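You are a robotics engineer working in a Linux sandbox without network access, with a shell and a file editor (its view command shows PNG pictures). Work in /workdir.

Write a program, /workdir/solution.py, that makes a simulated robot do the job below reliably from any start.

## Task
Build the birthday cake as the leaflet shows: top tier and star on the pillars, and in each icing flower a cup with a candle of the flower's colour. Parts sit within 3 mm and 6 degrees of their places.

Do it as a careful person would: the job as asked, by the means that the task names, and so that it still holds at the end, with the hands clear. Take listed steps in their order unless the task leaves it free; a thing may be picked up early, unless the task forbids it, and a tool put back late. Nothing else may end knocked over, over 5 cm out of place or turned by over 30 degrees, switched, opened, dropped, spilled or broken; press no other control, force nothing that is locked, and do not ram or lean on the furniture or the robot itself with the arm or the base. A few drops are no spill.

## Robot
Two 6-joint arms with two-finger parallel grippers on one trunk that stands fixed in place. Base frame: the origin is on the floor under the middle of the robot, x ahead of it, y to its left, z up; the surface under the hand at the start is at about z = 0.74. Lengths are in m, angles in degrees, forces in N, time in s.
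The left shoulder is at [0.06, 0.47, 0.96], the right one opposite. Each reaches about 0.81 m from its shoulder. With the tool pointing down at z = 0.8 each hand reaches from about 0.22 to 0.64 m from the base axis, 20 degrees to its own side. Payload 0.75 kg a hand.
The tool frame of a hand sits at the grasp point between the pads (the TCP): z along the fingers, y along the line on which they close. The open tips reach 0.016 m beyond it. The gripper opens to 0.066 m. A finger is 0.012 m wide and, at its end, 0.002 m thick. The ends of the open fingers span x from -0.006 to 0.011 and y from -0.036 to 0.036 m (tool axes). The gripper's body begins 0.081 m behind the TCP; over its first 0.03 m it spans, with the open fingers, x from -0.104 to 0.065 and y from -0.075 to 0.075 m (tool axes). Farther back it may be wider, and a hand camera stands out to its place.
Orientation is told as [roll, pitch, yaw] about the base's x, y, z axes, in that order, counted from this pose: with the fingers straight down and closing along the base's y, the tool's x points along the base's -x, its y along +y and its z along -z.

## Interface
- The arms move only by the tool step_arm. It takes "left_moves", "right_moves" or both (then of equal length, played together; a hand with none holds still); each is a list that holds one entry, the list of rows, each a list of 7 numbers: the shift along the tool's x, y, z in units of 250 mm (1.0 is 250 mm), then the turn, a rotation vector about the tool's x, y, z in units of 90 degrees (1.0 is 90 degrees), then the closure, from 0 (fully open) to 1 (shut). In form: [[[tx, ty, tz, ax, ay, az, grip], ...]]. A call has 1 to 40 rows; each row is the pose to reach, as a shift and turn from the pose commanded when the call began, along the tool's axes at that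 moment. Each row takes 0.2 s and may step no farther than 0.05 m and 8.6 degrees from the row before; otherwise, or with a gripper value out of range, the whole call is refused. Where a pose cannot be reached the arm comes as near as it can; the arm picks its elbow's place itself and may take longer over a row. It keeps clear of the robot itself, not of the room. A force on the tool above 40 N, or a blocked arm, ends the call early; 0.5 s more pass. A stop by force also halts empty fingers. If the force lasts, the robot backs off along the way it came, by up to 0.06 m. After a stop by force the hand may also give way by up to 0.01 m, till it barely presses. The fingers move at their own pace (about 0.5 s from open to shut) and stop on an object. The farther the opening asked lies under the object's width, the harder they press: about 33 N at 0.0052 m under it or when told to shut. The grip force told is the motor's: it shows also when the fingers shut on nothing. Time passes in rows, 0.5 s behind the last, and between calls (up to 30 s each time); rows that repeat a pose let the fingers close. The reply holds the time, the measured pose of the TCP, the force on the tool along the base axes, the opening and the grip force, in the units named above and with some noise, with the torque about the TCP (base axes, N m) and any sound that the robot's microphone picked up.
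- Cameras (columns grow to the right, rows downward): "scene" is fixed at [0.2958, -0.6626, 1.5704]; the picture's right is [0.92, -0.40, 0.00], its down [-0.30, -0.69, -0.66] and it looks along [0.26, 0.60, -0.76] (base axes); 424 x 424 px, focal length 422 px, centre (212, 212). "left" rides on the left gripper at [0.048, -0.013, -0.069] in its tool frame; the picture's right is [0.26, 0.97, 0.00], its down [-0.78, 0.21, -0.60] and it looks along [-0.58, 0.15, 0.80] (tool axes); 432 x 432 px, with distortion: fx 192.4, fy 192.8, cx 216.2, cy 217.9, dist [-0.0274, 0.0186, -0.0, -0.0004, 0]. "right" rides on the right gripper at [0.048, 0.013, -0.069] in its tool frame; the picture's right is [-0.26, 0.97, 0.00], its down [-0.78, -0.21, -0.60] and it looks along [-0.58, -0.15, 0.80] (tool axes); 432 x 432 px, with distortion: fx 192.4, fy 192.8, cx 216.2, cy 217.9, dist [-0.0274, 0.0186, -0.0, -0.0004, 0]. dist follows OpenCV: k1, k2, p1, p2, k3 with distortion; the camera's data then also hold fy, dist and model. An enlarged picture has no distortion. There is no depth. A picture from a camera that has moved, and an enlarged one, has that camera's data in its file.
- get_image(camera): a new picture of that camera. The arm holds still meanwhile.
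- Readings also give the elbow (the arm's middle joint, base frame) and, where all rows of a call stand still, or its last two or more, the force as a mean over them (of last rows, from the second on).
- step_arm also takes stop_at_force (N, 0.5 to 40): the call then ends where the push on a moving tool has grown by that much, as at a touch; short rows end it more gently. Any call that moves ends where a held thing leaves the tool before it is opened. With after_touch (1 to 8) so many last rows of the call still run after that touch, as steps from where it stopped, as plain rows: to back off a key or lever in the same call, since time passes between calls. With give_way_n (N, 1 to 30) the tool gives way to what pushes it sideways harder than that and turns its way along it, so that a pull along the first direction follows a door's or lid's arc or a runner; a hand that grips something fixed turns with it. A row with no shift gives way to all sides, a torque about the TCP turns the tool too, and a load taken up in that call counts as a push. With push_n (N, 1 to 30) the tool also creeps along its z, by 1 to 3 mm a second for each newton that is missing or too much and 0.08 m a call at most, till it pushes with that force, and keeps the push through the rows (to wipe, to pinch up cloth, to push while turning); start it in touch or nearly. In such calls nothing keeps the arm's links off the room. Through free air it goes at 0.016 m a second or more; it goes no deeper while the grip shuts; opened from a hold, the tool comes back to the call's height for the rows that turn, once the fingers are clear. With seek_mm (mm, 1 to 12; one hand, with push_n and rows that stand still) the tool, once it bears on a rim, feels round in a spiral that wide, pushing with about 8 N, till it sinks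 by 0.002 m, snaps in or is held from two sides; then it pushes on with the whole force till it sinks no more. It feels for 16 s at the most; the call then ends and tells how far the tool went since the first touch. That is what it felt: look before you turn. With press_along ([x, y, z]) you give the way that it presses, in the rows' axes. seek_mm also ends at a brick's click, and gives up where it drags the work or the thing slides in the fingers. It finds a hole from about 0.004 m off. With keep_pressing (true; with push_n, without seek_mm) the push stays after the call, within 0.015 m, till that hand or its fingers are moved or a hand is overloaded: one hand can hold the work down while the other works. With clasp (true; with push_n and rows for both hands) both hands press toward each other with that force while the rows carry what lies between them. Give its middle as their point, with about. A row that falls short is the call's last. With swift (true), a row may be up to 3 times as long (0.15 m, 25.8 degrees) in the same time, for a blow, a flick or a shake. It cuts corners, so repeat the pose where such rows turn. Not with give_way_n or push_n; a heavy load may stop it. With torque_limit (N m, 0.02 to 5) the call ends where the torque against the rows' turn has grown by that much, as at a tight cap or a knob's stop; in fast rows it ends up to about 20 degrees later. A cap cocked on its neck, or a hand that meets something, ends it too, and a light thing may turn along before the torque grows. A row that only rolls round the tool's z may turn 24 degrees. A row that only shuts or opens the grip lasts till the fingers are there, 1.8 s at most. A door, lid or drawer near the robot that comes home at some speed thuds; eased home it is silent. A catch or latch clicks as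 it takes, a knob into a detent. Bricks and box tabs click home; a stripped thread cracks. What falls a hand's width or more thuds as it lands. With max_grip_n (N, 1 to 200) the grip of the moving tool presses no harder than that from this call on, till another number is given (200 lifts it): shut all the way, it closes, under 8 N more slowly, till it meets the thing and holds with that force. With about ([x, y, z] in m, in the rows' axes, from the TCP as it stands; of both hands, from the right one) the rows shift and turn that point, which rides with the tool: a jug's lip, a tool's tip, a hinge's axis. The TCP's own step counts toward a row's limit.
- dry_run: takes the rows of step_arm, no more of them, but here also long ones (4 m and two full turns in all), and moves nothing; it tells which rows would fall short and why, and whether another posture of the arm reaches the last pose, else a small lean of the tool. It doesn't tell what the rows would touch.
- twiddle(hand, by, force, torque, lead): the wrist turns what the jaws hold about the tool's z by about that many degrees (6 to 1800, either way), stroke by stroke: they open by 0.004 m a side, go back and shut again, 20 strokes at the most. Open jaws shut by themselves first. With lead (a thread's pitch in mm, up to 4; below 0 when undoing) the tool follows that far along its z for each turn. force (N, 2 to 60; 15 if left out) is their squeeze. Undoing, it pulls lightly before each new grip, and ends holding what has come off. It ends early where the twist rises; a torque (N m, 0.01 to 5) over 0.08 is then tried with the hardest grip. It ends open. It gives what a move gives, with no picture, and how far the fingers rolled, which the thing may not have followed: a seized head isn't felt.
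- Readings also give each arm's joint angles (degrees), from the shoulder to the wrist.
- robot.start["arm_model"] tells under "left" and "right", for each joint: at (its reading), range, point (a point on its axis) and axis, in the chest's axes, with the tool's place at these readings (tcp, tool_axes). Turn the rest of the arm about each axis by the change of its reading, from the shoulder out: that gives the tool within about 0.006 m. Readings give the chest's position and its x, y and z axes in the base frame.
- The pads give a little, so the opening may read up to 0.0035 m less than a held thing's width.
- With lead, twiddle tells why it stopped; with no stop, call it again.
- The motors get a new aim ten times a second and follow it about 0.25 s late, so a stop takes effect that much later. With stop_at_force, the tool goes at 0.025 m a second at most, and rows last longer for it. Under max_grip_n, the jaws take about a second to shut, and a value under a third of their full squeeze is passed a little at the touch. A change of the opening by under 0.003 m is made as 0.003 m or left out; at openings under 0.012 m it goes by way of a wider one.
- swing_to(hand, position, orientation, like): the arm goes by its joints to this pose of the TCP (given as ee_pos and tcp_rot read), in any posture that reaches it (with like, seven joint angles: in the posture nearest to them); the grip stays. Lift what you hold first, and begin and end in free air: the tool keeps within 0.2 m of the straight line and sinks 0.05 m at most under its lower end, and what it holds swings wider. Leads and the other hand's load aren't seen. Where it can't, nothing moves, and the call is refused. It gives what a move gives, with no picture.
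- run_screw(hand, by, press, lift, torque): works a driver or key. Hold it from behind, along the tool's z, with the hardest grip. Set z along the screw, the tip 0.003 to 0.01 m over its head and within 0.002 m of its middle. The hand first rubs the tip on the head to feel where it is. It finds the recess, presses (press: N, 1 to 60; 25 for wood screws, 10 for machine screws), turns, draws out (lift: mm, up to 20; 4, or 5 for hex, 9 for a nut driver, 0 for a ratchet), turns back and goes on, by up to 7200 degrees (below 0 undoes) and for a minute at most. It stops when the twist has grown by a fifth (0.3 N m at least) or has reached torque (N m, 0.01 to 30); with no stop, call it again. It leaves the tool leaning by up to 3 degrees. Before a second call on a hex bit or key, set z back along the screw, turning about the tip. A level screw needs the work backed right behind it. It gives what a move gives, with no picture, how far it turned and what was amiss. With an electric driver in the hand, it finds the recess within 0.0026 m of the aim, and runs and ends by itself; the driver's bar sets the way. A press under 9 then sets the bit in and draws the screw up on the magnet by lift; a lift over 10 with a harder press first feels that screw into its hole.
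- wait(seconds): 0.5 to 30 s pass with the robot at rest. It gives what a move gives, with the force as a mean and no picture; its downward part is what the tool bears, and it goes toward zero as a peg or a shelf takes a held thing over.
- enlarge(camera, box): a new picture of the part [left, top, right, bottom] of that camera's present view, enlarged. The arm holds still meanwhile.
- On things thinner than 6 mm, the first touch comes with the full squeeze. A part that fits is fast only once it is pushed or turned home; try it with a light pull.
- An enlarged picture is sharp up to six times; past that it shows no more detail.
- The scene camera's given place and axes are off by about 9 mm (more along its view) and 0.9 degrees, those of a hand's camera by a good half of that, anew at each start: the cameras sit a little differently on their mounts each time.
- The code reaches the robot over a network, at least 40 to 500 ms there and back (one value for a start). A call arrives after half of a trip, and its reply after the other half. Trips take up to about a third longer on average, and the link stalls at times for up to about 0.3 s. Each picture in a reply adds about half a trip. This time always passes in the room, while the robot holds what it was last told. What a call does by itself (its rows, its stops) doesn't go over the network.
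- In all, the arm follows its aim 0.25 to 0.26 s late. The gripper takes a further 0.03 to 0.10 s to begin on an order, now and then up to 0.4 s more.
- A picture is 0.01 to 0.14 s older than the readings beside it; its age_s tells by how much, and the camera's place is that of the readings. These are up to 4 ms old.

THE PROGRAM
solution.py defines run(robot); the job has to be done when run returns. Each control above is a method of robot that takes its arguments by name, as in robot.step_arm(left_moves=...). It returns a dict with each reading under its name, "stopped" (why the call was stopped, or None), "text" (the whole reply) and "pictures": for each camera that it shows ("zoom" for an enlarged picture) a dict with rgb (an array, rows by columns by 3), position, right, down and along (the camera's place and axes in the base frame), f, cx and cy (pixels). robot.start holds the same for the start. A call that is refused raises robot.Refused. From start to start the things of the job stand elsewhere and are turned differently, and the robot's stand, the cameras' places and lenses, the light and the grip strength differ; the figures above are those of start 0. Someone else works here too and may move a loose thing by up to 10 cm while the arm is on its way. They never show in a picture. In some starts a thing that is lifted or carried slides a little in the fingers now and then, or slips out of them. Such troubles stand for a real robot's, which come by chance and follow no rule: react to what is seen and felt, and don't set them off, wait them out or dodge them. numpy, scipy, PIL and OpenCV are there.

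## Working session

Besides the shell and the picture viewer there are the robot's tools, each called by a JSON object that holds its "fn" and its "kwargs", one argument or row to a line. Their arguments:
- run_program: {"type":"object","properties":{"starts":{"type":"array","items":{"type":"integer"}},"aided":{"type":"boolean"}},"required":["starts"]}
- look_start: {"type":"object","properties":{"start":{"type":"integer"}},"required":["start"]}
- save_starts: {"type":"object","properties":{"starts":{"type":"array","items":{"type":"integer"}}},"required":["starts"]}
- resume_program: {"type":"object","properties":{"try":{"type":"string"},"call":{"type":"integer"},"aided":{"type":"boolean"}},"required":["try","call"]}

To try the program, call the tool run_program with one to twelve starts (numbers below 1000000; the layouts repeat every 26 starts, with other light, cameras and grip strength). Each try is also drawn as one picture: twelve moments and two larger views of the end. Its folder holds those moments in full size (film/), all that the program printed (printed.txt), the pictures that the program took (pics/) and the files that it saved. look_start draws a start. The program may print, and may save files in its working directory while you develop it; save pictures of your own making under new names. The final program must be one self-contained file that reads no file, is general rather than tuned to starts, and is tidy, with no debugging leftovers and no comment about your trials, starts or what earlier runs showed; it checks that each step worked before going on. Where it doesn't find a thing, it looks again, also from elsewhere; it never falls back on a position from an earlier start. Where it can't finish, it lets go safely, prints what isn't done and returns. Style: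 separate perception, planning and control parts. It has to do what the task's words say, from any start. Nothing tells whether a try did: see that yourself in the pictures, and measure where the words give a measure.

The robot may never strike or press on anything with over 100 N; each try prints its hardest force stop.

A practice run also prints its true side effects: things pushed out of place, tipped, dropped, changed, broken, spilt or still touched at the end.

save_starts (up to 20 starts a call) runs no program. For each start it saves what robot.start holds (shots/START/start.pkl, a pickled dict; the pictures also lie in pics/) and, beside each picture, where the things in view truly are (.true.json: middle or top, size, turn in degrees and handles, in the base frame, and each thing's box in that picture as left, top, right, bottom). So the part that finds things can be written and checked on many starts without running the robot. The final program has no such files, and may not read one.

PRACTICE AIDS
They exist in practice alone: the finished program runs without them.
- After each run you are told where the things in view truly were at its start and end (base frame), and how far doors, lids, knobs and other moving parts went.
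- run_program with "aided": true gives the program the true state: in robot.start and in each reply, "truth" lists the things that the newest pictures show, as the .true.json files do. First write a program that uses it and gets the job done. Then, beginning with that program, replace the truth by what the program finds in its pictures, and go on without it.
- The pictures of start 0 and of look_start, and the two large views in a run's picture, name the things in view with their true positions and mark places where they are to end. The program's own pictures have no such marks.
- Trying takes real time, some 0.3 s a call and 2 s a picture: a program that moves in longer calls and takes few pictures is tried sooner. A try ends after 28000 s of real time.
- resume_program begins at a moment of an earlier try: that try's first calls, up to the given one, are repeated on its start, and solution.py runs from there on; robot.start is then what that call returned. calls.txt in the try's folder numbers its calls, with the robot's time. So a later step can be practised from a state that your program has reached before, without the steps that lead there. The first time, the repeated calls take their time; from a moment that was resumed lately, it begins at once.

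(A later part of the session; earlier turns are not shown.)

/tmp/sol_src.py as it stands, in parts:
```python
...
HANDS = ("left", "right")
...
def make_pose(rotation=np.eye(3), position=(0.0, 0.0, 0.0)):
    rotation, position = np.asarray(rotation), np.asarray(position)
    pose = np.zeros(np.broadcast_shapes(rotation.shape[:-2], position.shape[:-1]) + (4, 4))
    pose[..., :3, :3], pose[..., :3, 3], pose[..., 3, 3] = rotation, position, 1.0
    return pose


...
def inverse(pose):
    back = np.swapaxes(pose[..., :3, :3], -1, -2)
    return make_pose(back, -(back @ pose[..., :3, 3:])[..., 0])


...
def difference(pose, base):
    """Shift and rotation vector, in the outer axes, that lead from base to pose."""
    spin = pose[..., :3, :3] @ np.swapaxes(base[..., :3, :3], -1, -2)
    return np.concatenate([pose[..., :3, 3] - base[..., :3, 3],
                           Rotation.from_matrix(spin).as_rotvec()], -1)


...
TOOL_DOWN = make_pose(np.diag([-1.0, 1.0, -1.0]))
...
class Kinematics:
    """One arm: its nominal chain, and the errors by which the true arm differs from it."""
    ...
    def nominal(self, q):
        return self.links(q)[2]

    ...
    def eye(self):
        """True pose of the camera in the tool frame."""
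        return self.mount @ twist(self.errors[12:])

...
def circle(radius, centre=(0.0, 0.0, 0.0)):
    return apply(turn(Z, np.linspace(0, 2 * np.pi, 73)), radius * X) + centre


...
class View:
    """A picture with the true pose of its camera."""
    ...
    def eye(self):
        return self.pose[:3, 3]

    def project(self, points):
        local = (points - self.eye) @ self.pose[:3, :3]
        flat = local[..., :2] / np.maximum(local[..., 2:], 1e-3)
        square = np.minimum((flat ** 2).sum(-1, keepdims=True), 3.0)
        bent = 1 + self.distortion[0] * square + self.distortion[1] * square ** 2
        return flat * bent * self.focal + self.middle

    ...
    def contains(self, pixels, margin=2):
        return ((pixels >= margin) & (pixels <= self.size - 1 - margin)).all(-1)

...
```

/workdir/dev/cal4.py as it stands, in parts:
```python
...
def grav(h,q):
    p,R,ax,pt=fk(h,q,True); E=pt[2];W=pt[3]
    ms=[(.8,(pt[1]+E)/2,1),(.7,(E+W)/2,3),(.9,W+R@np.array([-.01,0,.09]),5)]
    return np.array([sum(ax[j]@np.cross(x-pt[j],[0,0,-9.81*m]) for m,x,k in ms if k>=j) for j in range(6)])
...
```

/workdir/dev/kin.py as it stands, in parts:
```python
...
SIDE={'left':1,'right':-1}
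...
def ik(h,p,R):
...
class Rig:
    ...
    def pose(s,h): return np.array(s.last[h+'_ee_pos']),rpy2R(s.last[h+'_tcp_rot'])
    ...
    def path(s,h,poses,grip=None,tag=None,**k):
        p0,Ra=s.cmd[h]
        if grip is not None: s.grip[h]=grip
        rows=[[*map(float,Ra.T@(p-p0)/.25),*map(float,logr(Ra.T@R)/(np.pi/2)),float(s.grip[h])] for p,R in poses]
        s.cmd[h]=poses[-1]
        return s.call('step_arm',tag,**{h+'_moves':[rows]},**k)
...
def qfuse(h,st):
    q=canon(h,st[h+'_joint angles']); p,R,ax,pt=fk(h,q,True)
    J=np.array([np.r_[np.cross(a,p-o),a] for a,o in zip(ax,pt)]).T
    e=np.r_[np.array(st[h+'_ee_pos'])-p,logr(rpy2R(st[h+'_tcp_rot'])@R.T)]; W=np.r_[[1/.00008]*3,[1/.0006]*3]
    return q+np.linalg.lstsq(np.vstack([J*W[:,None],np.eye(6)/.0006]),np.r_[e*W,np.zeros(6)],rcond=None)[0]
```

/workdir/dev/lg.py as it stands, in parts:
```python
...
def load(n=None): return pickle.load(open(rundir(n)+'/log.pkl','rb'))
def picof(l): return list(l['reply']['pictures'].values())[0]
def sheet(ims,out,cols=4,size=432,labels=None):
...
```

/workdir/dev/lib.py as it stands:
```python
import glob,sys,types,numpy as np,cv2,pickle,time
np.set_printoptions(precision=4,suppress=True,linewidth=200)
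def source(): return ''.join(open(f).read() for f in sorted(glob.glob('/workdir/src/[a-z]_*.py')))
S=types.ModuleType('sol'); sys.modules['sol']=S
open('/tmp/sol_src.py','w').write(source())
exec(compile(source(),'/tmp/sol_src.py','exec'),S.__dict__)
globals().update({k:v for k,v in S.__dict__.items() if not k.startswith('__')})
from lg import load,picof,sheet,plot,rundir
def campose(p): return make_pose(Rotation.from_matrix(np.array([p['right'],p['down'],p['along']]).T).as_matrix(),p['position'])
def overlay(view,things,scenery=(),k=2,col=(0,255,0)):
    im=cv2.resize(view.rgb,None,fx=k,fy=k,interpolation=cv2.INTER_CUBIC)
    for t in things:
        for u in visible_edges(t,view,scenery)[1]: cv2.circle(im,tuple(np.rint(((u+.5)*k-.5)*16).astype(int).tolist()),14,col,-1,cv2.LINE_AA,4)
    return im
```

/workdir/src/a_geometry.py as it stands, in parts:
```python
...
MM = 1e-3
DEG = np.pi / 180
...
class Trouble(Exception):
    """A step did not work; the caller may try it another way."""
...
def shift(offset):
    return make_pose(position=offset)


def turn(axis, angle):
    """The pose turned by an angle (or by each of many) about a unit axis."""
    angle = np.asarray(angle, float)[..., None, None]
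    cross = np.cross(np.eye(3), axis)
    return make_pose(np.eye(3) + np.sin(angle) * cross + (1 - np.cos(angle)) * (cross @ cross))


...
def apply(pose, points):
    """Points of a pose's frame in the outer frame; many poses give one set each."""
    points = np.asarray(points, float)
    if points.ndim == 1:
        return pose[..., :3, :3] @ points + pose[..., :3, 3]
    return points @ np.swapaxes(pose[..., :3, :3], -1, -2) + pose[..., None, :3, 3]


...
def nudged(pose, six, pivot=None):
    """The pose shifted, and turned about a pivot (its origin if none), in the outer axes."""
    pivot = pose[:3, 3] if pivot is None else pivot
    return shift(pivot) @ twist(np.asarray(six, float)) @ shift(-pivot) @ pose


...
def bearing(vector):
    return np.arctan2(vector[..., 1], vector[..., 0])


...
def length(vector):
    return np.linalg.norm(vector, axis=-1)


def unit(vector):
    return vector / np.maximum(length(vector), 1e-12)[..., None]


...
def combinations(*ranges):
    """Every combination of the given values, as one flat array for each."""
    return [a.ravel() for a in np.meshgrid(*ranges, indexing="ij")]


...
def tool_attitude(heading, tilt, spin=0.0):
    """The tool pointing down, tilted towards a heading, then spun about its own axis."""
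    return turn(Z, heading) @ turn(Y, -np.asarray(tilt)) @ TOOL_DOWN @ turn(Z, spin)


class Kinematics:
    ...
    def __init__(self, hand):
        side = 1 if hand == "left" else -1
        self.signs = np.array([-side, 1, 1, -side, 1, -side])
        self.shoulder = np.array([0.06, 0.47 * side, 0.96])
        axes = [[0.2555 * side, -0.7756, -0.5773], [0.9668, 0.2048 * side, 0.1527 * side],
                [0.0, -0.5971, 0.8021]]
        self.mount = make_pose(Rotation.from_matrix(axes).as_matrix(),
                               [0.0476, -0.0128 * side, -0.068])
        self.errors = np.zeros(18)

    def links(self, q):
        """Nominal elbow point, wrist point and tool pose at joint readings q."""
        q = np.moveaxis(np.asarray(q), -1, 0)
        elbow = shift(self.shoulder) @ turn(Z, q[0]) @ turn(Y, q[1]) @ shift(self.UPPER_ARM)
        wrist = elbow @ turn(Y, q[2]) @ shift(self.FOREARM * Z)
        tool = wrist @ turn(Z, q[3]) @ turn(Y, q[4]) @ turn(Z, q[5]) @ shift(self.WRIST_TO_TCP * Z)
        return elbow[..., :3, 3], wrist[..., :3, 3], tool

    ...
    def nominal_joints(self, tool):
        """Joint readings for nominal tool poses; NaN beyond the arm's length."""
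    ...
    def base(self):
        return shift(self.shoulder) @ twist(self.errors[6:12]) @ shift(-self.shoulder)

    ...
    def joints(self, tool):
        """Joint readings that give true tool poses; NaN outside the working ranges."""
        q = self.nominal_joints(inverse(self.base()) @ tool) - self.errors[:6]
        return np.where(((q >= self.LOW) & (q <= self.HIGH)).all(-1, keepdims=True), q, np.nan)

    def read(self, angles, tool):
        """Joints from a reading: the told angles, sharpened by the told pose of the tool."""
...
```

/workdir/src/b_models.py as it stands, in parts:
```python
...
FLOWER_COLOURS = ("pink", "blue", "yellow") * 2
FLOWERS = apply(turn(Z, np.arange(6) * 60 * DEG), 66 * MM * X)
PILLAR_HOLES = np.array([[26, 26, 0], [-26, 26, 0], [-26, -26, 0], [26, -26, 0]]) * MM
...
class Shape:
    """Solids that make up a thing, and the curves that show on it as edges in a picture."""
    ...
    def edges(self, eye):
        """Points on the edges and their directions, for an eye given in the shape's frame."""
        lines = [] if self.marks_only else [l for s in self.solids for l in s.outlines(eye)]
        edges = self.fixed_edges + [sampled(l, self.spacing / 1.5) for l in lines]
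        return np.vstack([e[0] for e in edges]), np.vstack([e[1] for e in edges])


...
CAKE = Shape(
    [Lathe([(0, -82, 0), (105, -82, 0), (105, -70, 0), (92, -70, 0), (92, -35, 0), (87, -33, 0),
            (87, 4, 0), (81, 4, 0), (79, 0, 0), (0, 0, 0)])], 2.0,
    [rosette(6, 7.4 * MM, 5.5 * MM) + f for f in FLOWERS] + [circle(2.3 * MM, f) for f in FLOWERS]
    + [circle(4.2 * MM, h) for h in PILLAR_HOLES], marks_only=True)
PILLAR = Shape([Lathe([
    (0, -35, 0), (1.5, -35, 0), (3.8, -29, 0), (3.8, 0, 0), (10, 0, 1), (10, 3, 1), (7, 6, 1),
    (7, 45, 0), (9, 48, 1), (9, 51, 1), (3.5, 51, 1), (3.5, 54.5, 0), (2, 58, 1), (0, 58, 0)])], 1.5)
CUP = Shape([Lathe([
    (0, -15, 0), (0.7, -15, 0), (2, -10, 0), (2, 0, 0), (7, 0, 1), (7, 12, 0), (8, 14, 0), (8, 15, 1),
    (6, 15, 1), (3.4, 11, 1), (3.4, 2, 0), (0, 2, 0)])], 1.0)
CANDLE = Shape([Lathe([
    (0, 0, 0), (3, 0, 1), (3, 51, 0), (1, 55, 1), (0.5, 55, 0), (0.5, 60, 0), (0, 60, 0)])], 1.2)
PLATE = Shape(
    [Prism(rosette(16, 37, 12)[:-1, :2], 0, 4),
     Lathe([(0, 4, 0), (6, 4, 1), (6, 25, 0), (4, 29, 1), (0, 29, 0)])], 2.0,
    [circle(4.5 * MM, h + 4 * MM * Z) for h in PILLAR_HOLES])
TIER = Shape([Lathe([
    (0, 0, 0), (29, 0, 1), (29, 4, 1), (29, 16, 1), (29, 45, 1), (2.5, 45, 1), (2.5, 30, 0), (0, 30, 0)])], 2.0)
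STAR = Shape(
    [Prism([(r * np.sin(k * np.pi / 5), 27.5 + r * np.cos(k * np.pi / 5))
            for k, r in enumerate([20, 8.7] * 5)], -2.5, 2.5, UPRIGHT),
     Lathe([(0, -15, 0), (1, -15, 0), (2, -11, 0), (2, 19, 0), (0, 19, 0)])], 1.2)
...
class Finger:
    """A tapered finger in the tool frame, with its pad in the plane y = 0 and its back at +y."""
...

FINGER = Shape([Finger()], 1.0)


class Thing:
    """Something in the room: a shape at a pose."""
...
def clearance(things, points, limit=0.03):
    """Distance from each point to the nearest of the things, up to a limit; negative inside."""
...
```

```bash
cd /workdir/dev; cat > t3.py <<'E'
from kin import *; from lg import *; from cal4 import grav
import glob
for d in sorted(glob.glob('/workdir/runs/*')):
  try: L=pickle.load(open(d+'/log.pkl','rb'))
  except Exception: continue
  for h in SIDE:
    D=[];prev=None
    for l in L:
        if l['name'] not in('swing_to','step_arm'): continue
        q=qfuse(h,l['state']); s=ik(h,*l['cmd'][h])
        if not s: continue
        qc=min(s,key=lambda a:abs(a-q).sum())
        if prev is not None and abs(q-qc).max()<.1 and not l['reply']['stopped']: D.append((q-prev,q-qc,grav(h,q)))
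        prev=q
    D=np.array(D); out=''
    for j in range(6):
        if not len(D): continue
        m=abs(D[:,0,j])>np.radians(3 if j else 2)
        if m.sum()<12: continue
        s=np.sign(D[m,0,j]); g=D[m,2,j]; e=np.degrees(D[m,1,j]); A=np.c_[s*0+1,g,-s,-s*abs(g)]
        x=np.linalg.solve(A.T@A+np.diag([0,1e-3,0,.05]),A.T@e); out+=f'\n   q{j+1} n{m.sum()} g {g.min():.2f}..{g.max():.2f} c={x[0]:.2f} cg={x[1]:.2f} w={x[2]:.2f} wg={x[3]:.2f} rms {np.std(e-A@x):.2f}'
    if out: print(d[-10:],h,out)
E
python3 t3.py; python3 - <<'E'
import sys; sys.path.insert(0,'/workdir/dev')
from lib import *
o=[]
for s in range(26):
    d=pickle.load(open(f'/workdir/shots/{s}/start.pkl','rb'))
    for h in HANDS:
        T=make_pose(Rotation.from_euler('xyz',d[h+'_tcp_rot'],degrees=True).as_matrix(),d[h+'_ee_pos'])@TOOL_DOWN
        o.append(difference(inverse(T)@campose(d['pictures'][h]),Kinematics(h).mount))
o=np.array(o); print(o.mean(0)*[1e3,1e3,1e3,57,57,57],o.std(0)*[1e3,1e3,1e3,57,57,57])
E
```

```text
005_start2 right 
   q1 n49 g 0.00..0.00 c=-0.01 cg=0.00 w=0.16 wg=0.00 rms 0.08
   q2 n45 g 1.67..8.77 c=0.17 cg=0.17 w=0.33 wg=0.12 rms 0.10
   q3 n56 g 2.87..3.79 c=-0.65 cg=0.27 w=-0.13 wg=0.20 rms 0.17
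   q4 n46 g -0.50..0.44 c=0.22 cg=0.77 w=0.53 wg=-0.85 rms 0.75
   q5 n57 g -0.23..0.49 c=0.06 cg=0.05 w=0.27 wg=0.16 rms 0.21
   q6 n58 g -0.05..0.06 c=-0.21 cg=3.40 w=0.49 wg=-0.20 rms 0.69
006_start5 left 
   q1 n48 g 0.00..0.00 c=-0.03 cg=0.00 w=0.14 wg=0.00 rms 0.09
   q2 n42 g 2.72..9.19 c=2.14 cg=-0.09 w=-0.75 wg=0.19 rms 0.52
   q3 n47 g 2.82..4.00 c=-0.15 cg=0.15 w=-0.05 wg=0.12 rms 0.25
   q4 n44 g -0.53..0.52 c=0.05 cg=0.56 w=0.17 wg=0.24 rms 0.17
   q5 n48 g -0.42..0.46 c=-0.00 cg=0.38 w=0.25 wg=0.09 rms 0.20
   q6 n48 g -0.06..0.06 c=-0.05 cg=1.12 w=0.24 wg=-0.66 rms 0.20
006_start5 right 
   q1 n45 g 0.00..0.00 c=0.03 cg=0.00 w=0.14 wg=0.00 rms 0.11
   q2 n45 g 2.72..9.25 c=-0.53 cg=0.26 w=1.27 wg=-0.01 rms 0.35
   q3 n49 g 2.46..3.89 c=0.56 cg=-0.06 w=0.90 wg=-0.12 rms 0.34
   q4 n43 g -0.61..0.51 c=0.05 cg=0.48 w=0.31 wg=-0.32 rms 0.25
   q5 n49 g -0.52..0.70 c=-0.00 cg=0.08 w=0.25 wg=0.26 rms 0.28
   q6 n65 g -0.07..0.07 c=-0.07 cg=0.21 w=0.27 wg=0.67 rms 0.20
008_start2 left 
   q5 n15 g 0.05..0.09 c=0.15 cg=-3.18 w=0.45 wg=0.00 rms 0.14
[ 0.1772  0.0253 -0.5248  0.0014  0.0244  0.008 ] [0.439  0.4399 0.3874 0.058  0.0555 0.0658]
```

```bash
cd /workdir/dev; python3 - <<'E'
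from lib import *
k=np.array([1e3,1e3,1e3,57,57,57])
def T(d,h): return make_pose(Rotation.from_euler('xyz',d[h+'_tcp_rot'],degrees=True).as_matrix(),d[h+'_ee_pos'])@TOOL_DOWN
for n in (4,5,6,7):
    L=load(n)
    for h in HANDS:
        o=[difference(inverse(T(l['state'],h))@campose(picof(l)),Kinematics(h).mount) for l in L if l['name']=='get_image' and l['args']['camera']==h]
        if len(o)>3: print(n,h,len(o),np.median(o,0)*k,np.std(o,0)*k)
for s in (0,1,2,3,5):
    d=pickle.load(open(f'/workdir/shots/{s}/start.pkl','rb'))
    for h in HANDS:
        K=Kinematics(h); q=np.radians(np.array(d[h+'_joint angles'])[[0,1,3,4,5,6]])*K.signs
        print(s,h,(difference(inverse(T(d,h))@campose(d['pictures'][h]),K.mount)*k).round(2),(difference(inverse(K.nominal(q))@campose(d['pictures'][h]),K.mount)*k).round(2))
print(d['pictures']['left']['position'].tolist(),d['pictures']['left']['right'].tolist())
E
```

```text
5 left 6 [ 0.256  -0.4065 -0.8944 -0.0215 -0.0557 -0.0762] [0.5334 0.2868 0.196  0.0673 0.1009 0.1399]
5 right 58 [ 0.2244  0.127  -0.0594 -0.005  -0.0051  0.0018] [0.6103 0.4731 0.2236 0.0671 0.0571 0.0931]
6 left 66 [ 0.341   0.3986 -1.0462 -0.0119 -0.0063 -0.0329] [0.3549 0.3224 0.2237 0.0563 0.0589 0.0548]
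6 right 50 [ 0.5107 -0.1068 -0.7216 -0.0125  0.0323 -0.0021] [0.5269 0.5235 0.2422 0.0637 0.062  0.0958]
0 left [-0.4   0.38 -0.58  0.03  0.    0.01] [-0.48  0.28 -0.73  0.02  0.04 -0.08]
0 right [ 0.77 -0.55  0.06 -0.09  0.06  0.11] [ 0.61 -0.68 -0.5  -0.11  0.03  0.11]
1 left [ 0.06  0.6  -1.06 -0.02 -0.05 -0.02] [-0.08  0.85 -1.21 -0.05 -0.13 -0.11]
1 right [ 0.4  -0.44 -0.54 -0.05 -0.08  0.01] [ 0.19 -0.73 -0.18 -0.01 -0.04  0.1 ]
2 left [ 0.88 -0.18 -0.7   0.06 -0.05 -0.05] [ 0.33 -0.22 -0.43 -0.04  0.01 -0.15]
2 right [ 0.05  0.57 -0.11  0.01 -0.03  0.03] [-0.37  0.27  0.05  0.06 -0.07  0.05]
3 left [ 0.56  0.3  -0.95 -0.01  0.09 -0.04] [ 0.32  0.17 -0.91 -0.04  0.02 -0.04]
3 right [-0.23 -0.25 -0.15 -0.1   0.08  0.03] [-0.02  0.15 -0.25 -0.13  0.05  0.03]
5 left [-0.1   0.62 -0.91  0.06 -0.04 -0.09] [-0.12  0.18 -0.88  0.04 -0.05 -0.1 ]
5 right [ 0.46 -0.25 -0.43 -0.04  0.04  0.01] [ 0.31 -0.1  -0.37 -0.05 -0.04  0.11]
[0.3547, 0.4134, 1.134] [-0.2554, 0.9668, 0.0016]
```

```bash
cd /workdir/dev; python3 - <<'E'
from lib import *
def T(d,h): return make_pose(Rotation.from_euler('xyz',d[h+'_tcp_rot'],degrees=True).as_matrix(),d[h+'_ee_pos'])@TOOL_DOWN
for n,h in ((5,'right'),(6,'left'),(6,'right')):
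    L=load(n); K=Kinematics(h); A=[];b=[];c=[];e=[]
    for l in L:
        if l['name']=='get_image' and l['args']['camera']==h:
            t=T(l['state'],h); C=campose(picof(l)); q=np.radians(np.array(l['state'][h+'_joint angles'])[[0,1,3,4,5,6]])*K.signs; f=K.nominal(q)
            dc=difference(C,t@K.mount)
            A.append(np.c_[np.eye(3),t[:3,:3]]); b.append(dc[:3]); c.append(difference(C,f@K.mount)[:3]); e.append(difference(t,f)[:3])
    A=np.vstack(A)
    for name,y in (('cam-tcp',b),('cam-fk',c),('tcp-fk',e)):
        y=np.concatenate(y)*1e3; x=np.linalg.lstsq(A,y,rcond=None)[0]; print(n,h,name,'base',x[:3].round(2),'tool',x[3:].round(2),'rms',np.std(y-A@x).round(2))
E
```

```text
5 right cam-tcp base [ 0.22  0.6  -1.66] tool [ 0.24 -0.07 -1.66] rms 0.23
5 right cam-fk base [ 0.2   0.62 -1.78] tool [ 0.22 -0.07 -1.78] rms 0.27
5 right tcp-fk base [-0.    0.01 -0.13] tool [-0.06 -0.03 -0.16] rms 0.24
6 left cam-tcp base [ 0.38  0.18 -0.42] tool [ 0.17  0.12 -1.39] rms 0.19
6 left cam-fk base [ 0.34  0.16 -0.38] tool [ 0.13  0.06 -1.35] rms 0.28
6 left tcp-fk base [-0.04 -0.    0.05] tool [-0.08 -0.04  0.03] rms 0.29
6 right cam-tcp base [-0.35 -0.19 -0.86] tool [ 0.21 -0.19 -1.37] rms 0.2
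6 right cam-fk base [-0.4  -0.1  -1.05] tool [ 0.18 -0.12 -1.55] rms 0.3
6 right tcp-fk base [-0.06  0.12 -0.2 ] tool [-0.07  0.02 -0.24] rms 0.29
```

```bash
cd /workdir/dev; python3 - <<'E'
from lib import *
ims=[]
for s,h in ((0,'left'),(13,'left'),(17,'left'),(3,'scene'),(9,'scene'),(12,'scene')):
    d=pickle.load(open(f'/workdir/shots/{s}/start.pkl','rb')); p=d['pictures'][h]; v=View(p,campose(p)); im=cv2.resize(p['rgb'],None,fx=1.4,fy=1.4)
    def line(a,b,c):
        P=np.linspace(a,b,30); P=P[(P-v.eye)@v.pose[:3,2]>.05]; u=v.project(P); u=u[v.contains(u,-30)]
        if len(u)>1: cv2.polylines(im,[np.rint(u*1.4).astype(np.int32)],False,c,1)
    for x in (.1,.2,.8): line([x,-.7,.74],[x,.7,.74],(255,255,0))
    for y in (-.6,.6): line([0,y,.74],[1,y,.74],(255,255,0))
    for sy in (-.47,.47):
        c=circle(.1,[.06,sy,.835])
        for a,b in zip(c,c[1:]): line(a,b,(0,255,255))
        line([.06,sy,.74],[.06,sy,.96],(255,0,0))
    ims.append(im)
sheet(ims,'../pics/o.png',3,600)
E
```

```text
(no output)
```

View /workdir/pics/o.png

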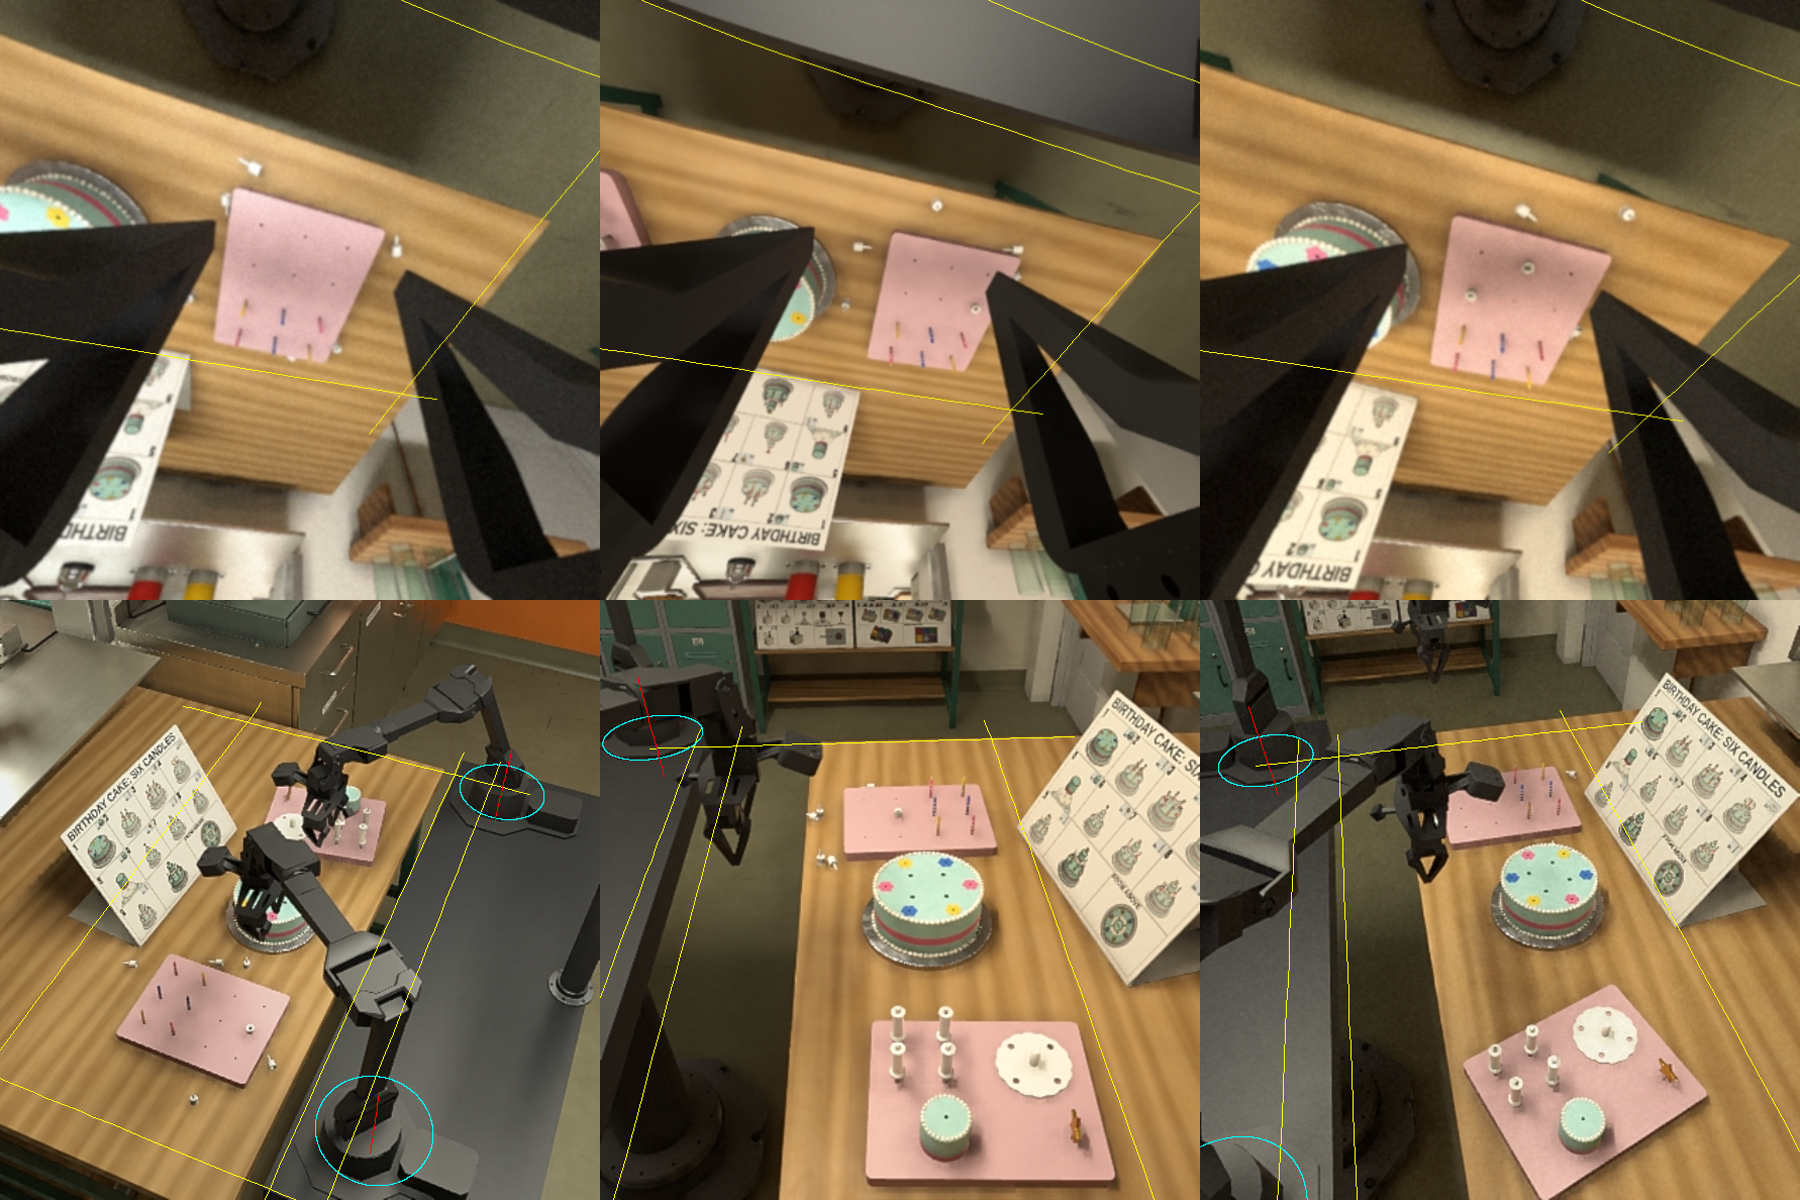

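```bash
cd /workdir/src; python3 - <<'E'
import re
s=open('a_geometry.py').read()
s=s.replace("[0.0476, -0.0128 * side, -0.068])","[0.0478, -0.0127 * side, -0.0694])")
s=s.replace('''        return np.where(((q >= self.LOW) & (q <= self.HIGH)).all(-1, keepdims=True), q, np.nan)
''','''        return np.where(self.allows(q)[..., None], q, np.nan)

    def allows(self, q):
        housing_at_forearm = (q[..., 4] > 98 * DEG) & (np.abs(q[..., 5]) > 105 * DEG)
        return ((q >= self.LOW) & (q <= self.HIGH)).all(-1) & ~housing_at_forearm

    def friction(self, q):
        """Middle and half width of the band in which each joint rests beside its aim."""
        elbow, wrist, _ = self.links(q)
        outward = apply(turn(Z, q[..., 0]), X)
        weight = ((7.4 * (elbow - self.shoulder) + 12.3 * (wrist - self.shoulder)) * outward).sum(-1)
        per_weight = np.multiply.outer(weight, [0, 1, 0, 0, 0, 0])
        return ((np.array([0, 0.17, 0.28, 0, 0.03, 0]) + 0.17 * per_weight) * DEG,
                (np.array([0.15, 0.33, 0.55, 0.2, 0.3, 0.25]) + 0.12 * per_weight) * DEG)
''')
open('a_geometry.py','w').write(s)
s=open('b_models.py').read()
s=s.replace('''FINGER = Shape([Finger()], 1.0)
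''','''class Box:
    curves = ()

    def __init__(self, *spans):
        self.corners = np.array(spans, float).T * MM

    def distance(self, points):
        beyond = np.maximum(self.corners[0] - points, points - self.corners[1])
        return length(np.maximum(beyond, 0)) + np.minimum(beyond.max(-1), 0)

    def surface(self):
        rulers = [np.linspace(a, b, int((b - a) / 0.016) + 2) for a, b in self.corners.T]
        points = np.stack(combinations(*rulers), -1)
        return points[self.distance(points) > -1e-6]


FINGER = Shape([Finger()], 1.0)
PALM = Shape([Box((-23, 23), (-76, 76), (-97, -71)), Box((23, 66), (-26, 26), (-93, -66)),
              Box((-40, 13), (-62, 62), (-132, -97)), Box((-105, -50), (-32, 32), (-137, -95)),
              Box((-38, 38), (-38, 38), (-230, -132))], 1.0)
LINK = Shape([Box((-45, 45), (-45, 45), (-30, 330))], 1.0)
STAND = Shape([Box((-300, 170), (-640, 640), (780, 838)), Box((-10, 130), (400, 540), (838, 1000)),
               Box((-10, 130), (-540, -400), (838, 1000))], 1.0)
TABLE = Shape([Box((100, 1500), (-1200, 1200), (440, 740))], 1.0)
MIRROR = np.diag([1.0, -1.0, 1.0, 1.0])
''')
s+='''

class Kind:
    """A sort of part: its shape, and how it is held and how it rests."""

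    def __init__(self, shape, width, holds, symmetry=0, depth=0, squeeze=200):
        self.shape, self.width, self.squeeze = shape, width * MM, squeeze
        self.holds = np.array(holds) * MM    # rows: height on the part, reach along the fingers
        self.symmetry = symmetry             # equal turns about its axis; 0 for a round part
        self.depth = depth * MM              # how far it is in when it sits


KINDS = {
    "pillar": Kind(PILLAR, 14, [(22, 9), (28, 9)], depth=35),
    "cup": Kind(CUP, 14, [(8, 12), (9, 13.5)], depth=15),
    "plate": Kind(PLATE, 12, [(16, 9)], symmetry=4, depth=7),
    "tier": Kind(TIER, 58, [(30, 4)], depth=25, squeeze=4),
    "star": Kind(STAR, 5, [(27, 8)], symmetry=2, depth=15),
    "candle": Kind(CANDLE, 6, [(36, 9), (42, 9)], depth=13),
}


class Part(Thing):
    def __init__(self, name, pose, colour=None):
        super().__init__(name, KINDS[name].shape, pose)
        self.kind, self.colour = KINDS[name], colour


class Place:
    """Where a part belongs, in the cake's frame."""

    def __init__(self, name, position, colour=None):
        self.name, self.kind, self.colour = name, KINDS[name], colour
        self.local, self.part = shift(position), None

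    def __str__(self):
        return f"{self.colour} {self.name}" if self.colour else self.name


class World:
    """What is known of the table: the cake with its places, the fixtures and the loose parts."""

    def __init__(self):
        self.cake = Thing("cake", CAKE, None)
        self.table = Thing("table", TABLE, np.eye(4))
        self.fixtures = [Thing("stand", STAND, np.eye(4))]
        self.loose = []
        candles = [Place("candle", f + 2 * MM * Z, c) for f, c in zip(FLOWERS, FLOWER_COLOURS)]
        self.steps = [    # the leaflet's steps, in its order
            [Place("pillar", hole) for hole in PILLAR_HOLES], [Place("cup", f) for f in FLOWERS],
            [Place("plate", 51 * MM * Z)], [Place("tier", 55 * MM * Z)], [Place("star", 100 * MM * Z)],
            *([p for p in candles if p.colour == colour] for colour in FLOWER_COLOURS[:3])]
        self.places = [place for step in self.steps for place in step]

    def move_cake(self, pose):
        for part in self.seated():
            part.pose = pose @ inverse(self.cake.pose) @ part.pose
        self.cake.pose = pose

    def seated(self):
        return [place.part for place in self.places if place.part]

    def things(self):
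        cake = [] if self.cake.pose is None else [self.cake]
        return self.fixtures + cake + self.seated() + self.loose
'''
open('b_models.py','w').write(s)
E
cat > f_planning.py <<'E'


# ======================================================================================
# Planning: room for the arm, ways through the air, viewpoints and grasps
# ======================================================================================

FULL_OPENING = 0.066
PAD_X = 4 * MM    # the middle of the pads, beside the TCP
FINGER_POINTS = FINGER.solids[0].surface()
PALM_POINTS = np.vstack([box.surface() for box in PALM.solids])


def finger_poses(tool, opening):
    return [tool @ side @ shift(Y * opening / 2) for side in (np.eye(4), MIRROR)]


def arm_things(arm, q=None):
    """An arm with what it holds, as things that are in the way of others."""
    q = arm.q if q is None else q
    elbow, wrist, _ = arm.kinematics.links(q + arm.kinematics.errors[:6])
    tool = arm.kinematics.tool(q)
    things = [Thing("palm", PALM, tool)]
    things += [Thing("finger", FINGER, pose) for pose in finger_poses(tool, arm.opening)]
    for start, end in ((arm.kinematics.shoulder, elbow), (elbow, wrist)):
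        along = turn(Z, bearing(end - start)) @ turn(Y, np.arccos(unit(end - start)[2]))
        things.append(Thing("link", LINK, shift(start) @ along))
    return things + ([Thing("load", arm.load.shape, tool @ arm.hold)] if arm.load else [])


def room(arm, q, obstacles, opening=None, loaded=True, limit=0.02):
    """Free space round the arm beyond its safety margins, at each of many joint readings."""
    q = np.atleast_2d(q)
    opening = arm.opening if opening is None else opening
    fingers = [apply(pose, FINGER_POINTS) for pose in finger_poses(np.eye(4), opening)]
    if arm.load and loaded:
        fingers.append(apply(arm.hold, arm.load.shape.edges(X)[0][::3]))
    fingers = np.vstack(fingers)
    points = apply(arm.kinematics.tool(q), np.vstack([fingers, PALM_POINTS]))
    margins = np.r_[np.interp(fingers[:, 2], [-0.04, 0], [3 * MM, 1 * MM]), [7 * MM] * len(PALM_POINTS)]
    spare = (clearance(obstacles, points, limit + 7 * MM) - margins).min(1)
    elbow, wrist, _ = arm.kinematics.links(q + arm.kinematics.errors[:6])
    forearm = elbow[:, None] + (wrist - elbow)[:, None] * np.linspace(0, 1, 7)[:, None]
    spare = np.minimum(spare, clearance(obstacles, forearm, limit + 0.055).min(1) - 0.055)
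    return np.minimum(spare, limit)


def travel_time(q, other):
    """A measure of the way between two postures."""
    return length((q - other) * [0.5, 0.5, 0.35, 0.2, 0.25, 0.15])


def route(arm, goal, obstacles, margin=0.015):
    """Postures through which the arm gets to a goal, moving evenly by its joints."""
    kinematics, start = arm.kinematics, arm.q
    ends = kinematics.tool(np.array([start, goal]))[:, :3, 3]
    spare_at_ends = room(arm, [start, goal], obstacles)

    def is_free(a, b):
        q = np.linspace(a, b, int(travel_time(a, b) / 0.012) + 2)
        from_ends = length(kinematics.tool(q)[:, None, :3, 3] - ends)
        needed = np.minimum((spare_at_ends - 2 * MM + 0.15 * from_ends).min(1), margin)
        in_range = kinematics.allows(q) | (from_ends[:, 0] < 0.15)
        return in_range.all() and all((room(arm, q[i::4], obstacles) >= needed[i::4]).all()
                                      for i in range(min(4, len(q))))

    if is_free(start, goal):
        return [goal]
    nodes = [start, goal, arm.home]
    for q, (up, back) in itertools.product(
            (start, goal, (start + goal) / 2), ((0.04, 0), (0.08, 0.02), (0.14, 0.06), (0.1, 0.14))):
        retreat = up * Z - back * apply(turn(Z, q[0]), X)
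        nodes.append(kinematics.joints(shift(retreat) @ kinematics.tool(q)))
    nodes += [np.r_[arm.home[:3], q[3:]] for q in (start, goal)]
    nodes += [np.r_[q[0], arm.home[1:]] for q in (start, goal)]
    nodes = [q for q in nodes if np.isfinite(q).all()]
    reached, offers = {}, [(0.0, 0, [])]
    while offers:
        offers.sort(key=lambda offer: -offer[0] - travel_time(nodes[offer[1]], goal))
        cost, node, way = offers.pop()
        if node in reached or (way and not is_free(nodes[way[-1]], nodes[node])):
            continue
        if node == 1:
            return [nodes[n] for n in way[1:]] + [goal]
        reached[node] = cost
        offers += [(cost + 0.03 + travel_time(nodes[node], q), n, way + [node])
                   for n, q in enumerate(nodes) if n not in reached]
    raise Trouble(f"no free way for the {arm.hand} arm")


def viewpoints(arm, target, distances, off_axis=8 * DEG):
    """Postures from which the camera has a point in view beyond the fingertips, and its places."""
    kinematics = arm.kinematics
    heading, tilt, spin, distance = combinations(
        np.arange(0, 360, 20) * DEG, np.array([5, 20, 35, 50, 65]) * DEG,
        np.arange(0, 360, 45) * DEG, distances)
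    attitude = tool_attitude(heading, tilt, spin)
    eye = kinematics.eye()[:3, 3]
    sight = Z * np.cos(off_axis) - unit(eye * [1, 1, 0]) * np.sin(off_axis)
    eyes = target - apply(attitude, sight) * distance[:, None]
    q = kinematics.joints(shift(eyes - apply(attitude, eye)) @ attitude)
    good = np.isfinite(q[:, 0]) & (q[:, 2] > 30 * DEG) & (q[:, 4] > 22 * DEG)
    return q[good], eyes[good]


def first_with_room(arm, q, cost, obstacles, margin=0.015):
    """The indices of the postures that have room, the cheapest first."""
    order = np.argsort(cost)[:np.isfinite(cost).sum()]
    for batch in np.array_split(order, len(order) // 16 + 1):
        if len(batch):
            yield from batch[room(arm, q[batch], obstacles) >= margin]


def varied_viewpoints(arm, target, obstacles, count):
    """Viewpoints in postures that differ as much as possible, in an order with short ways."""
    q, eyes = viewpoints(arm, target, (0.19, 0.26), 16 * DEG)
    steep = unit(eyes - target)[:, 2] > 0.6
    chosen = [arm.q]
    for _ in range(count):
        apart = length((q[:, None] - np.array(chosen)) * [2, 2, 1.5, 1, 1.5, 0.5]).min(1)
        best = next(first_with_room(arm, q, np.where(steep, -apart, np.inf), obstacles), None)
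        if best is not None:
            chosen.append(q[best])
    tour = [chosen.pop(0)]
    while chosen:
        tour.append(chosen.pop(int(np.argmin(travel_time(np.array(chosen), tour[-1])))))
    return tour[1:]


def awkwardness(q):
    """A cost for postures in which the arm is hard to control."""
    return (np.maximum(0, 50 - q[..., 2] / DEG) ** 2 / 400 + np.maximum(0, 35 - q[..., 4] / DEG) ** 2 / 300
            + np.maximum(0, np.abs(q[..., 3]) / DEG - 80) / 60
            + np.maximum(0, np.abs(q[..., 5]) / DEG - 155) / 20)


def grasp_pose(height, reach, around, tilt):
    """The tool in a part's frame, with the part's axis between the pads."""
    on_axis = np.multiply.outer(height, Z)
    in_pads = PAD_X * X + np.multiply.outer(reach, Z)
    return shift(on_axis) @ tool_attitude(around, tilt) @ shift(-in_pads)


def station_costs(arm, tools, obstacles, table, opening, rise):
    """Cost of working at each tool pose, reached from above; infinite where that cannot be."""
    flat = tools.reshape(-1, 4, 4)
    q = [arm.kinematics.joints(shift(Z * up) @ flat) for up in (0, rise / 3, rise)]
    cost = np.maximum(awkwardness(q[0]), awkwardness(q[2]) / 2) + length(q[2] - q[0])
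    cost[np.isnan(cost + q[1][:, 0])] = np.inf
    for level, around in ((0, [table]), (0, obstacles), (1, obstacles)):
        left = np.flatnonzero(np.isfinite(cost))
        for batch in np.array_split(left, len(left) // 200 + 1):
            if len(batch):
                spare = room(arm, q[level][batch], around, opening, False, 5 * MM)
                cost[batch] += np.where(spare < 0, np.inf, 0 if around == [table] else (1 - spare / (5 * MM)) ** 2)
    return cost.reshape(tools.shape[:-2])
E
cat > g_control.py <<'E'


# ======================================================================================
# Control: the arms with their soft, sticking joints, and their cameras
# ======================================================================================

class Slipped(Trouble):
    """The part has left the fingers."""


class Arm:
    """What is known of one arm: its readings, what it was last told, and what it holds."""

    def __init__(self, hand, readings):
        self.hand, self.kinematics = hand, Kinematics(hand)
        self.home = np.array([-25 if hand == "left" else 25, -22, 95, 0, 85, 0]) * DEG
        self.q, self.closure, self.squeeze = None, 0.0, 200
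        self.load, self.hold = None, None    # a held part, and its pose in the tool frame
        self.camera_offsets = []             # of the camera's told place from the readings
        self.update(readings)
        self.guess_command()

    def update(self, readings):
        told = Rotation.from_euler("xyz", readings[f"{self.hand}_tcp_rot"], degrees=True).as_matrix()
        tool = make_pose(told, readings[f"{self.hand}_ee_pos"]) @ TOOL_DOWN
        self.q = self.kinematics.read(readings[f"{self.hand}_joint angles"], tool)
        self.opening = readings[f"{self.hand}_opening"]

    def guess_command(self):
        """After a stop the command is not known exactly; the next journey sets it anew."""
        middle, half = self.kinematics.friction(self.q)
        self.command, self.sure = self.kinematics.nominal(self.q - middle), False
        self.band = np.array([middle - half, middle + half])

    @property
    def tool(self):
        return self.kinematics.tool(self.q)

    @property
    def aim(self):
        return self.kinematics.nominal_joints(self.command)

    def learn_band(self, moved):
        """A joint that has just moved rests at the trailing edge of its friction band."""
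        off, width = self.q - self.aim, 1.6 * self.kinematics.friction(self.q)[1]
        low = np.where(moved > 0.1 * DEG, off, np.where(moved < -0.1 * DEG, off - width, self.band[0]))
        low = np.clip(low, off - width, off)
        self.band = np.array([low, low + width])

    def aims_for(self, postures):
        """Aims that draw the joints through the postures in spite of weight and friction."""
        middle, half = self.kinematics.friction(np.vstack([self.q, postures]))
        side = np.clip((self.band.mean(0) - self.q + self.aim) / (np.ptp(self.band, axis=0) / 2), -1, 1)
        sides = []
        for step in np.diff(np.vstack([self.q, postures]), axis=0):
            side = np.clip(side + step / (0.05 * DEG), -1, 1)
            sides.append(side)
        return postures - middle[1:] + np.array(sides) * half[1:]

    def command_for(self, point, goal):
        """The command, shifted but not turned, that brings a point of the tool to a goal."""
        probes = np.vstack([np.zeros(3), np.eye(3) * MM])
        aims = self.kinematics.nominal_joints(shift(probes) @ self.command)
        places = apply(self.kinematics.tool(self.q + np.vstack([np.zeros(6), np.eye(6) * 1e-4])), point)
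        by_shift, by_joint = (aims[1:] - aims[0]).T / MM, (places[1:] - places[0]).T / 1e-4
        step = np.zeros(3)
        for _ in range(40):
            aim = aims[0] + by_shift @ step
            moved = np.clip(self.q, aim + self.band[0], aim + self.band[1]) - self.q
            step += 0.5 * (goal - places[0] - by_joint @ moved)
        if not np.isfinite(step).all():
            raise Trouble(f"the {self.hand} arm is at the end of its reach")
        return shift(step) @ self.command

    def true_camera(self, told):
        """The true pose of the camera for the pose that a picture is told with."""
        return self.kinematics.tool(self.joints_at(told)) @ self.kinematics.eye()

    def joints_at(self, told):
        offset = np.median(self.camera_offsets, axis=0)
        return self.kinematics.nominal_joints(shift(-offset) @ told @ inverse(self.kinematics.mount))


def told_pose(picture):
    axes = np.array([picture["right"], picture["down"], picture["along"]]).T
    return make_pose(Rotation.from_matrix(axes).as_matrix(), picture["position"])


class Rig:
    """Moves the arms and takes their pictures."""

    def __init__(self, robot):
        self.robot = robot
        self.arms = [Arm(hand, robot.start) for hand in HANDS]
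        self.moves = 0

    def other(self, arm):
        return self.arms[arm is self.arms[0]]

    def call(self, name, **arguments):
        try:
            reply = getattr(self.robot, name)(**arguments)
        except self.robot.Refused as refusal:
            raise Trouble(f"{name} was refused: {refusal}") from None
        if "left_ee_pos" in reply:
            self.moves += 1
            for arm in self.arms:
                arm.update(reply)
                if arm.load:
                    arm.load.pose = arm.tool @ arm.hold
        return reply

    def play(self, commands, **options):
        """Sends rows of commanded poses, given for one arm or, equally many, for both."""
        for first in range(0, len(next(iter(commands.values()))), 40):
            moves, before = {}, {arm: arm.q for arm in commands}
            for arm, poses in commands.items():
                poses = np.array(poses[first:first + 40])
                steps = difference(inverse(arm.command) @ poses, np.eye(4)) / np.repeat([0.25, np.pi / 2], 3)
                moves[f"{arm.hand}_moves"] = [np.c_[steps, [arm.closure] * len(steps)].tolist()]
            reply = self.call("step_arm", **moves, **options)
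            for arm, poses in commands.items():
                arm.command = poses[first:first + 40][-1]
                arm.learn_band(arm.q - before[arm])
            if reply["stopped"]:
                for arm in commands:
                    arm.guess_command()
                raise Trouble(f"the arm was stopped: {reply['stopped']}")

    def rows(self, arm, postures, pace):
        """Commanded poses that lead through the postures at a pace (metres a row)."""
        aims = np.vstack([arm.aim, arm.aims_for(postures)])
        aims = np.vstack([np.linspace(a, b, 4, endpoint=False) for a, b in zip(aims, aims[1:])] + [aims[-1]])
        poses = arm.kinematics.nominal(aims)
        steps = difference(poses[1:], poses[:-1])
        effort = np.max([length(steps[:, :3]) / pace, length(steps[:, 3:]) / (8 * DEG),
                         np.abs(np.diff(aims, axis=0)).max(1) / (12 * DEG)], axis=0)
        effort = np.r_[0, np.cumsum(effort + 1e-9)]
        at = np.linspace(0, effort[-1], int(effort[-1]) + 2)[1:]
        return list(arm.kinematics.nominal(np.stack([np.interp(at, effort, a) for a in aims.T], -1)))

    def travel(self, arm, waypoints):
        """Goes through free air, evenly by the joints from each posture to the next."""
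        self.resume(arm)
        for goal in waypoints:
            self.play({arm: self.rows(arm, np.linspace(arm.q, goal, 12)[1:], 0.045)})

    def resume(self, arm):
        """Makes the command known again by naming a pose where the arm stands."""
        if not arm.sure:
            aim = arm.q - arm.kinematics.friction(arm.q)[0]
            pose = arm.kinematics.nominal(aim)
            angles = Rotation.from_matrix((pose @ TOOL_DOWN)[:3, :3]).as_euler("xyz", degrees=True)
            self.call("swing_to", hand=arm.hand, position=pose[:3, 3].tolist(), orientation=angles.tolist(),
                      like=np.insert(np.degrees(aim * arm.kinematics.signs), 2, 0).tolist())
            arm.command, arm.sure = pose, True

    def line(self, arm, goal, pace=0.012):
        """Moves the tool straight to a pose."""
        start = arm.tool
        way = difference(goal, start)
        shares = np.linspace(0, 1, int(length(way[:3]) / 0.004) + 3)[1:]
        postures = arm.kinematics.nominal_joints(
            inverse(arm.kinematics.base()) @ np.array([nudged(start, way * s) for s in shares]))
        if np.isnan(postures).any():
            raise Trouble(f"the {arm.hand} arm cannot reach so far")
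        self.play({arm: self.rows(arm, postures - arm.kinematics.errors[:6], pace)})

    def creep(self, arm, point, goal):
        """One fine step that brings a point of the tool towards a goal."""
        command = arm.command_for(point, goal)
        way = command[:3, 3] - arm.command[:3, 3]
        count = int(length(way) / 0.02) + 1
        self.play({arm: [shift(way * (n + 1) / count) @ arm.command for n in range(count)]})

    def grip(self, arm, opening, squeeze=200):
        arm.closure = float(np.clip(1 - opening / FULL_OPENING, 0, 1))
        options = {"max_grip_n": squeeze} if squeeze != arm.squeeze else {}
        arm.squeeze = squeeze
        self.play({arm: [arm.command] * 2}, **options)

    def picture(self, arm, target=None, radius=0.0):
        """A view from an arm's camera: the whole of it, or enlarged round a ball."""
        if target is None:
            picture = self.call("get_image", camera=arm.hand)["pictures"][arm.hand]
        else:
            lens = self.robot.start["pictures"][arm.hand]
            whole = View(lens, arm.tool @ arm.kinematics.eye())
            pixels = whole.project(target + radius * np.vstack([whole.pose[:3, :2].T, -whole.pose[:3, :2].T]))
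            half = np.clip(np.ptp(pixels, axis=0).max() / 2, 36, whole.size.min() / 2)
            middle = np.clip(pixels.mean(0), half, whole.size - half)
            box = np.rint(np.r_[middle - half, middle + half]).astype(int).tolist()
            picture = self.call("enlarge", camera=arm.hand, box=box)["pictures"]["zoom"]
        told = told_pose(picture)
        arm.camera_offsets.append(told[:3, 3] - (arm.kinematics.nominal(arm.q) @ arm.kinematics.mount)[:3, 3])
        view = View(picture, arm.true_camera(told), (arm.hand, self.moves))
        view.told, view.occluders = told, [t for a in self.arms for t in arm_things(a) if t.name != "load"]
        return view
E
cd ../dev; python3 - <<'E'
from lib import *
import json
P=[];C=[]
for s in range(26):
    d=pickle.load(open(f'/workdir/shots/{s}/start.pkl','rb'))
    P.append([d['left_ee_pos']+d['left_joint angles'],d['right_ee_pos']+d['right_joint angles']])
P=np.array(P); print(P.min(0),P.max(0),sep='\n')
for h in HANDS:
    a=Arm(h,d); T=a.kinematics.tool(a.home); print(T[:3,3],T[:3,2],(T@a.kinematics.eye())[:3,3])
print(len(FINGER_POINTS),len(PALM_POINTS))
E
```

```text
[[  0.2605   0.0862   0.9846 -48.3     -6.7      0.      62.2     -0.1     82.3    -48.2   ]
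 [  0.2613  -0.2231   0.983   40.       4.9      0.      42.4     -0.1     82.5     39.9   ]]
[[  0.4296   0.7416   1.1034  60.5     23.9      0.      96.9      0.2    101.2     60.4   ]
 [  0.3832   0.0149   1.0997  64.7     40.9      0.      82.6      0.2    100.8     64.6   ]]
[0.336  0.3413 1.1629] [ 0.3395 -0.1583 -0.9272] [0.2669 0.3595 1.2094]
[ 0.336  -0.3413  1.1629] [ 0.3395  0.1583 -0.9272] [ 0.2669 -0.3595  1.2094]
228 594
```

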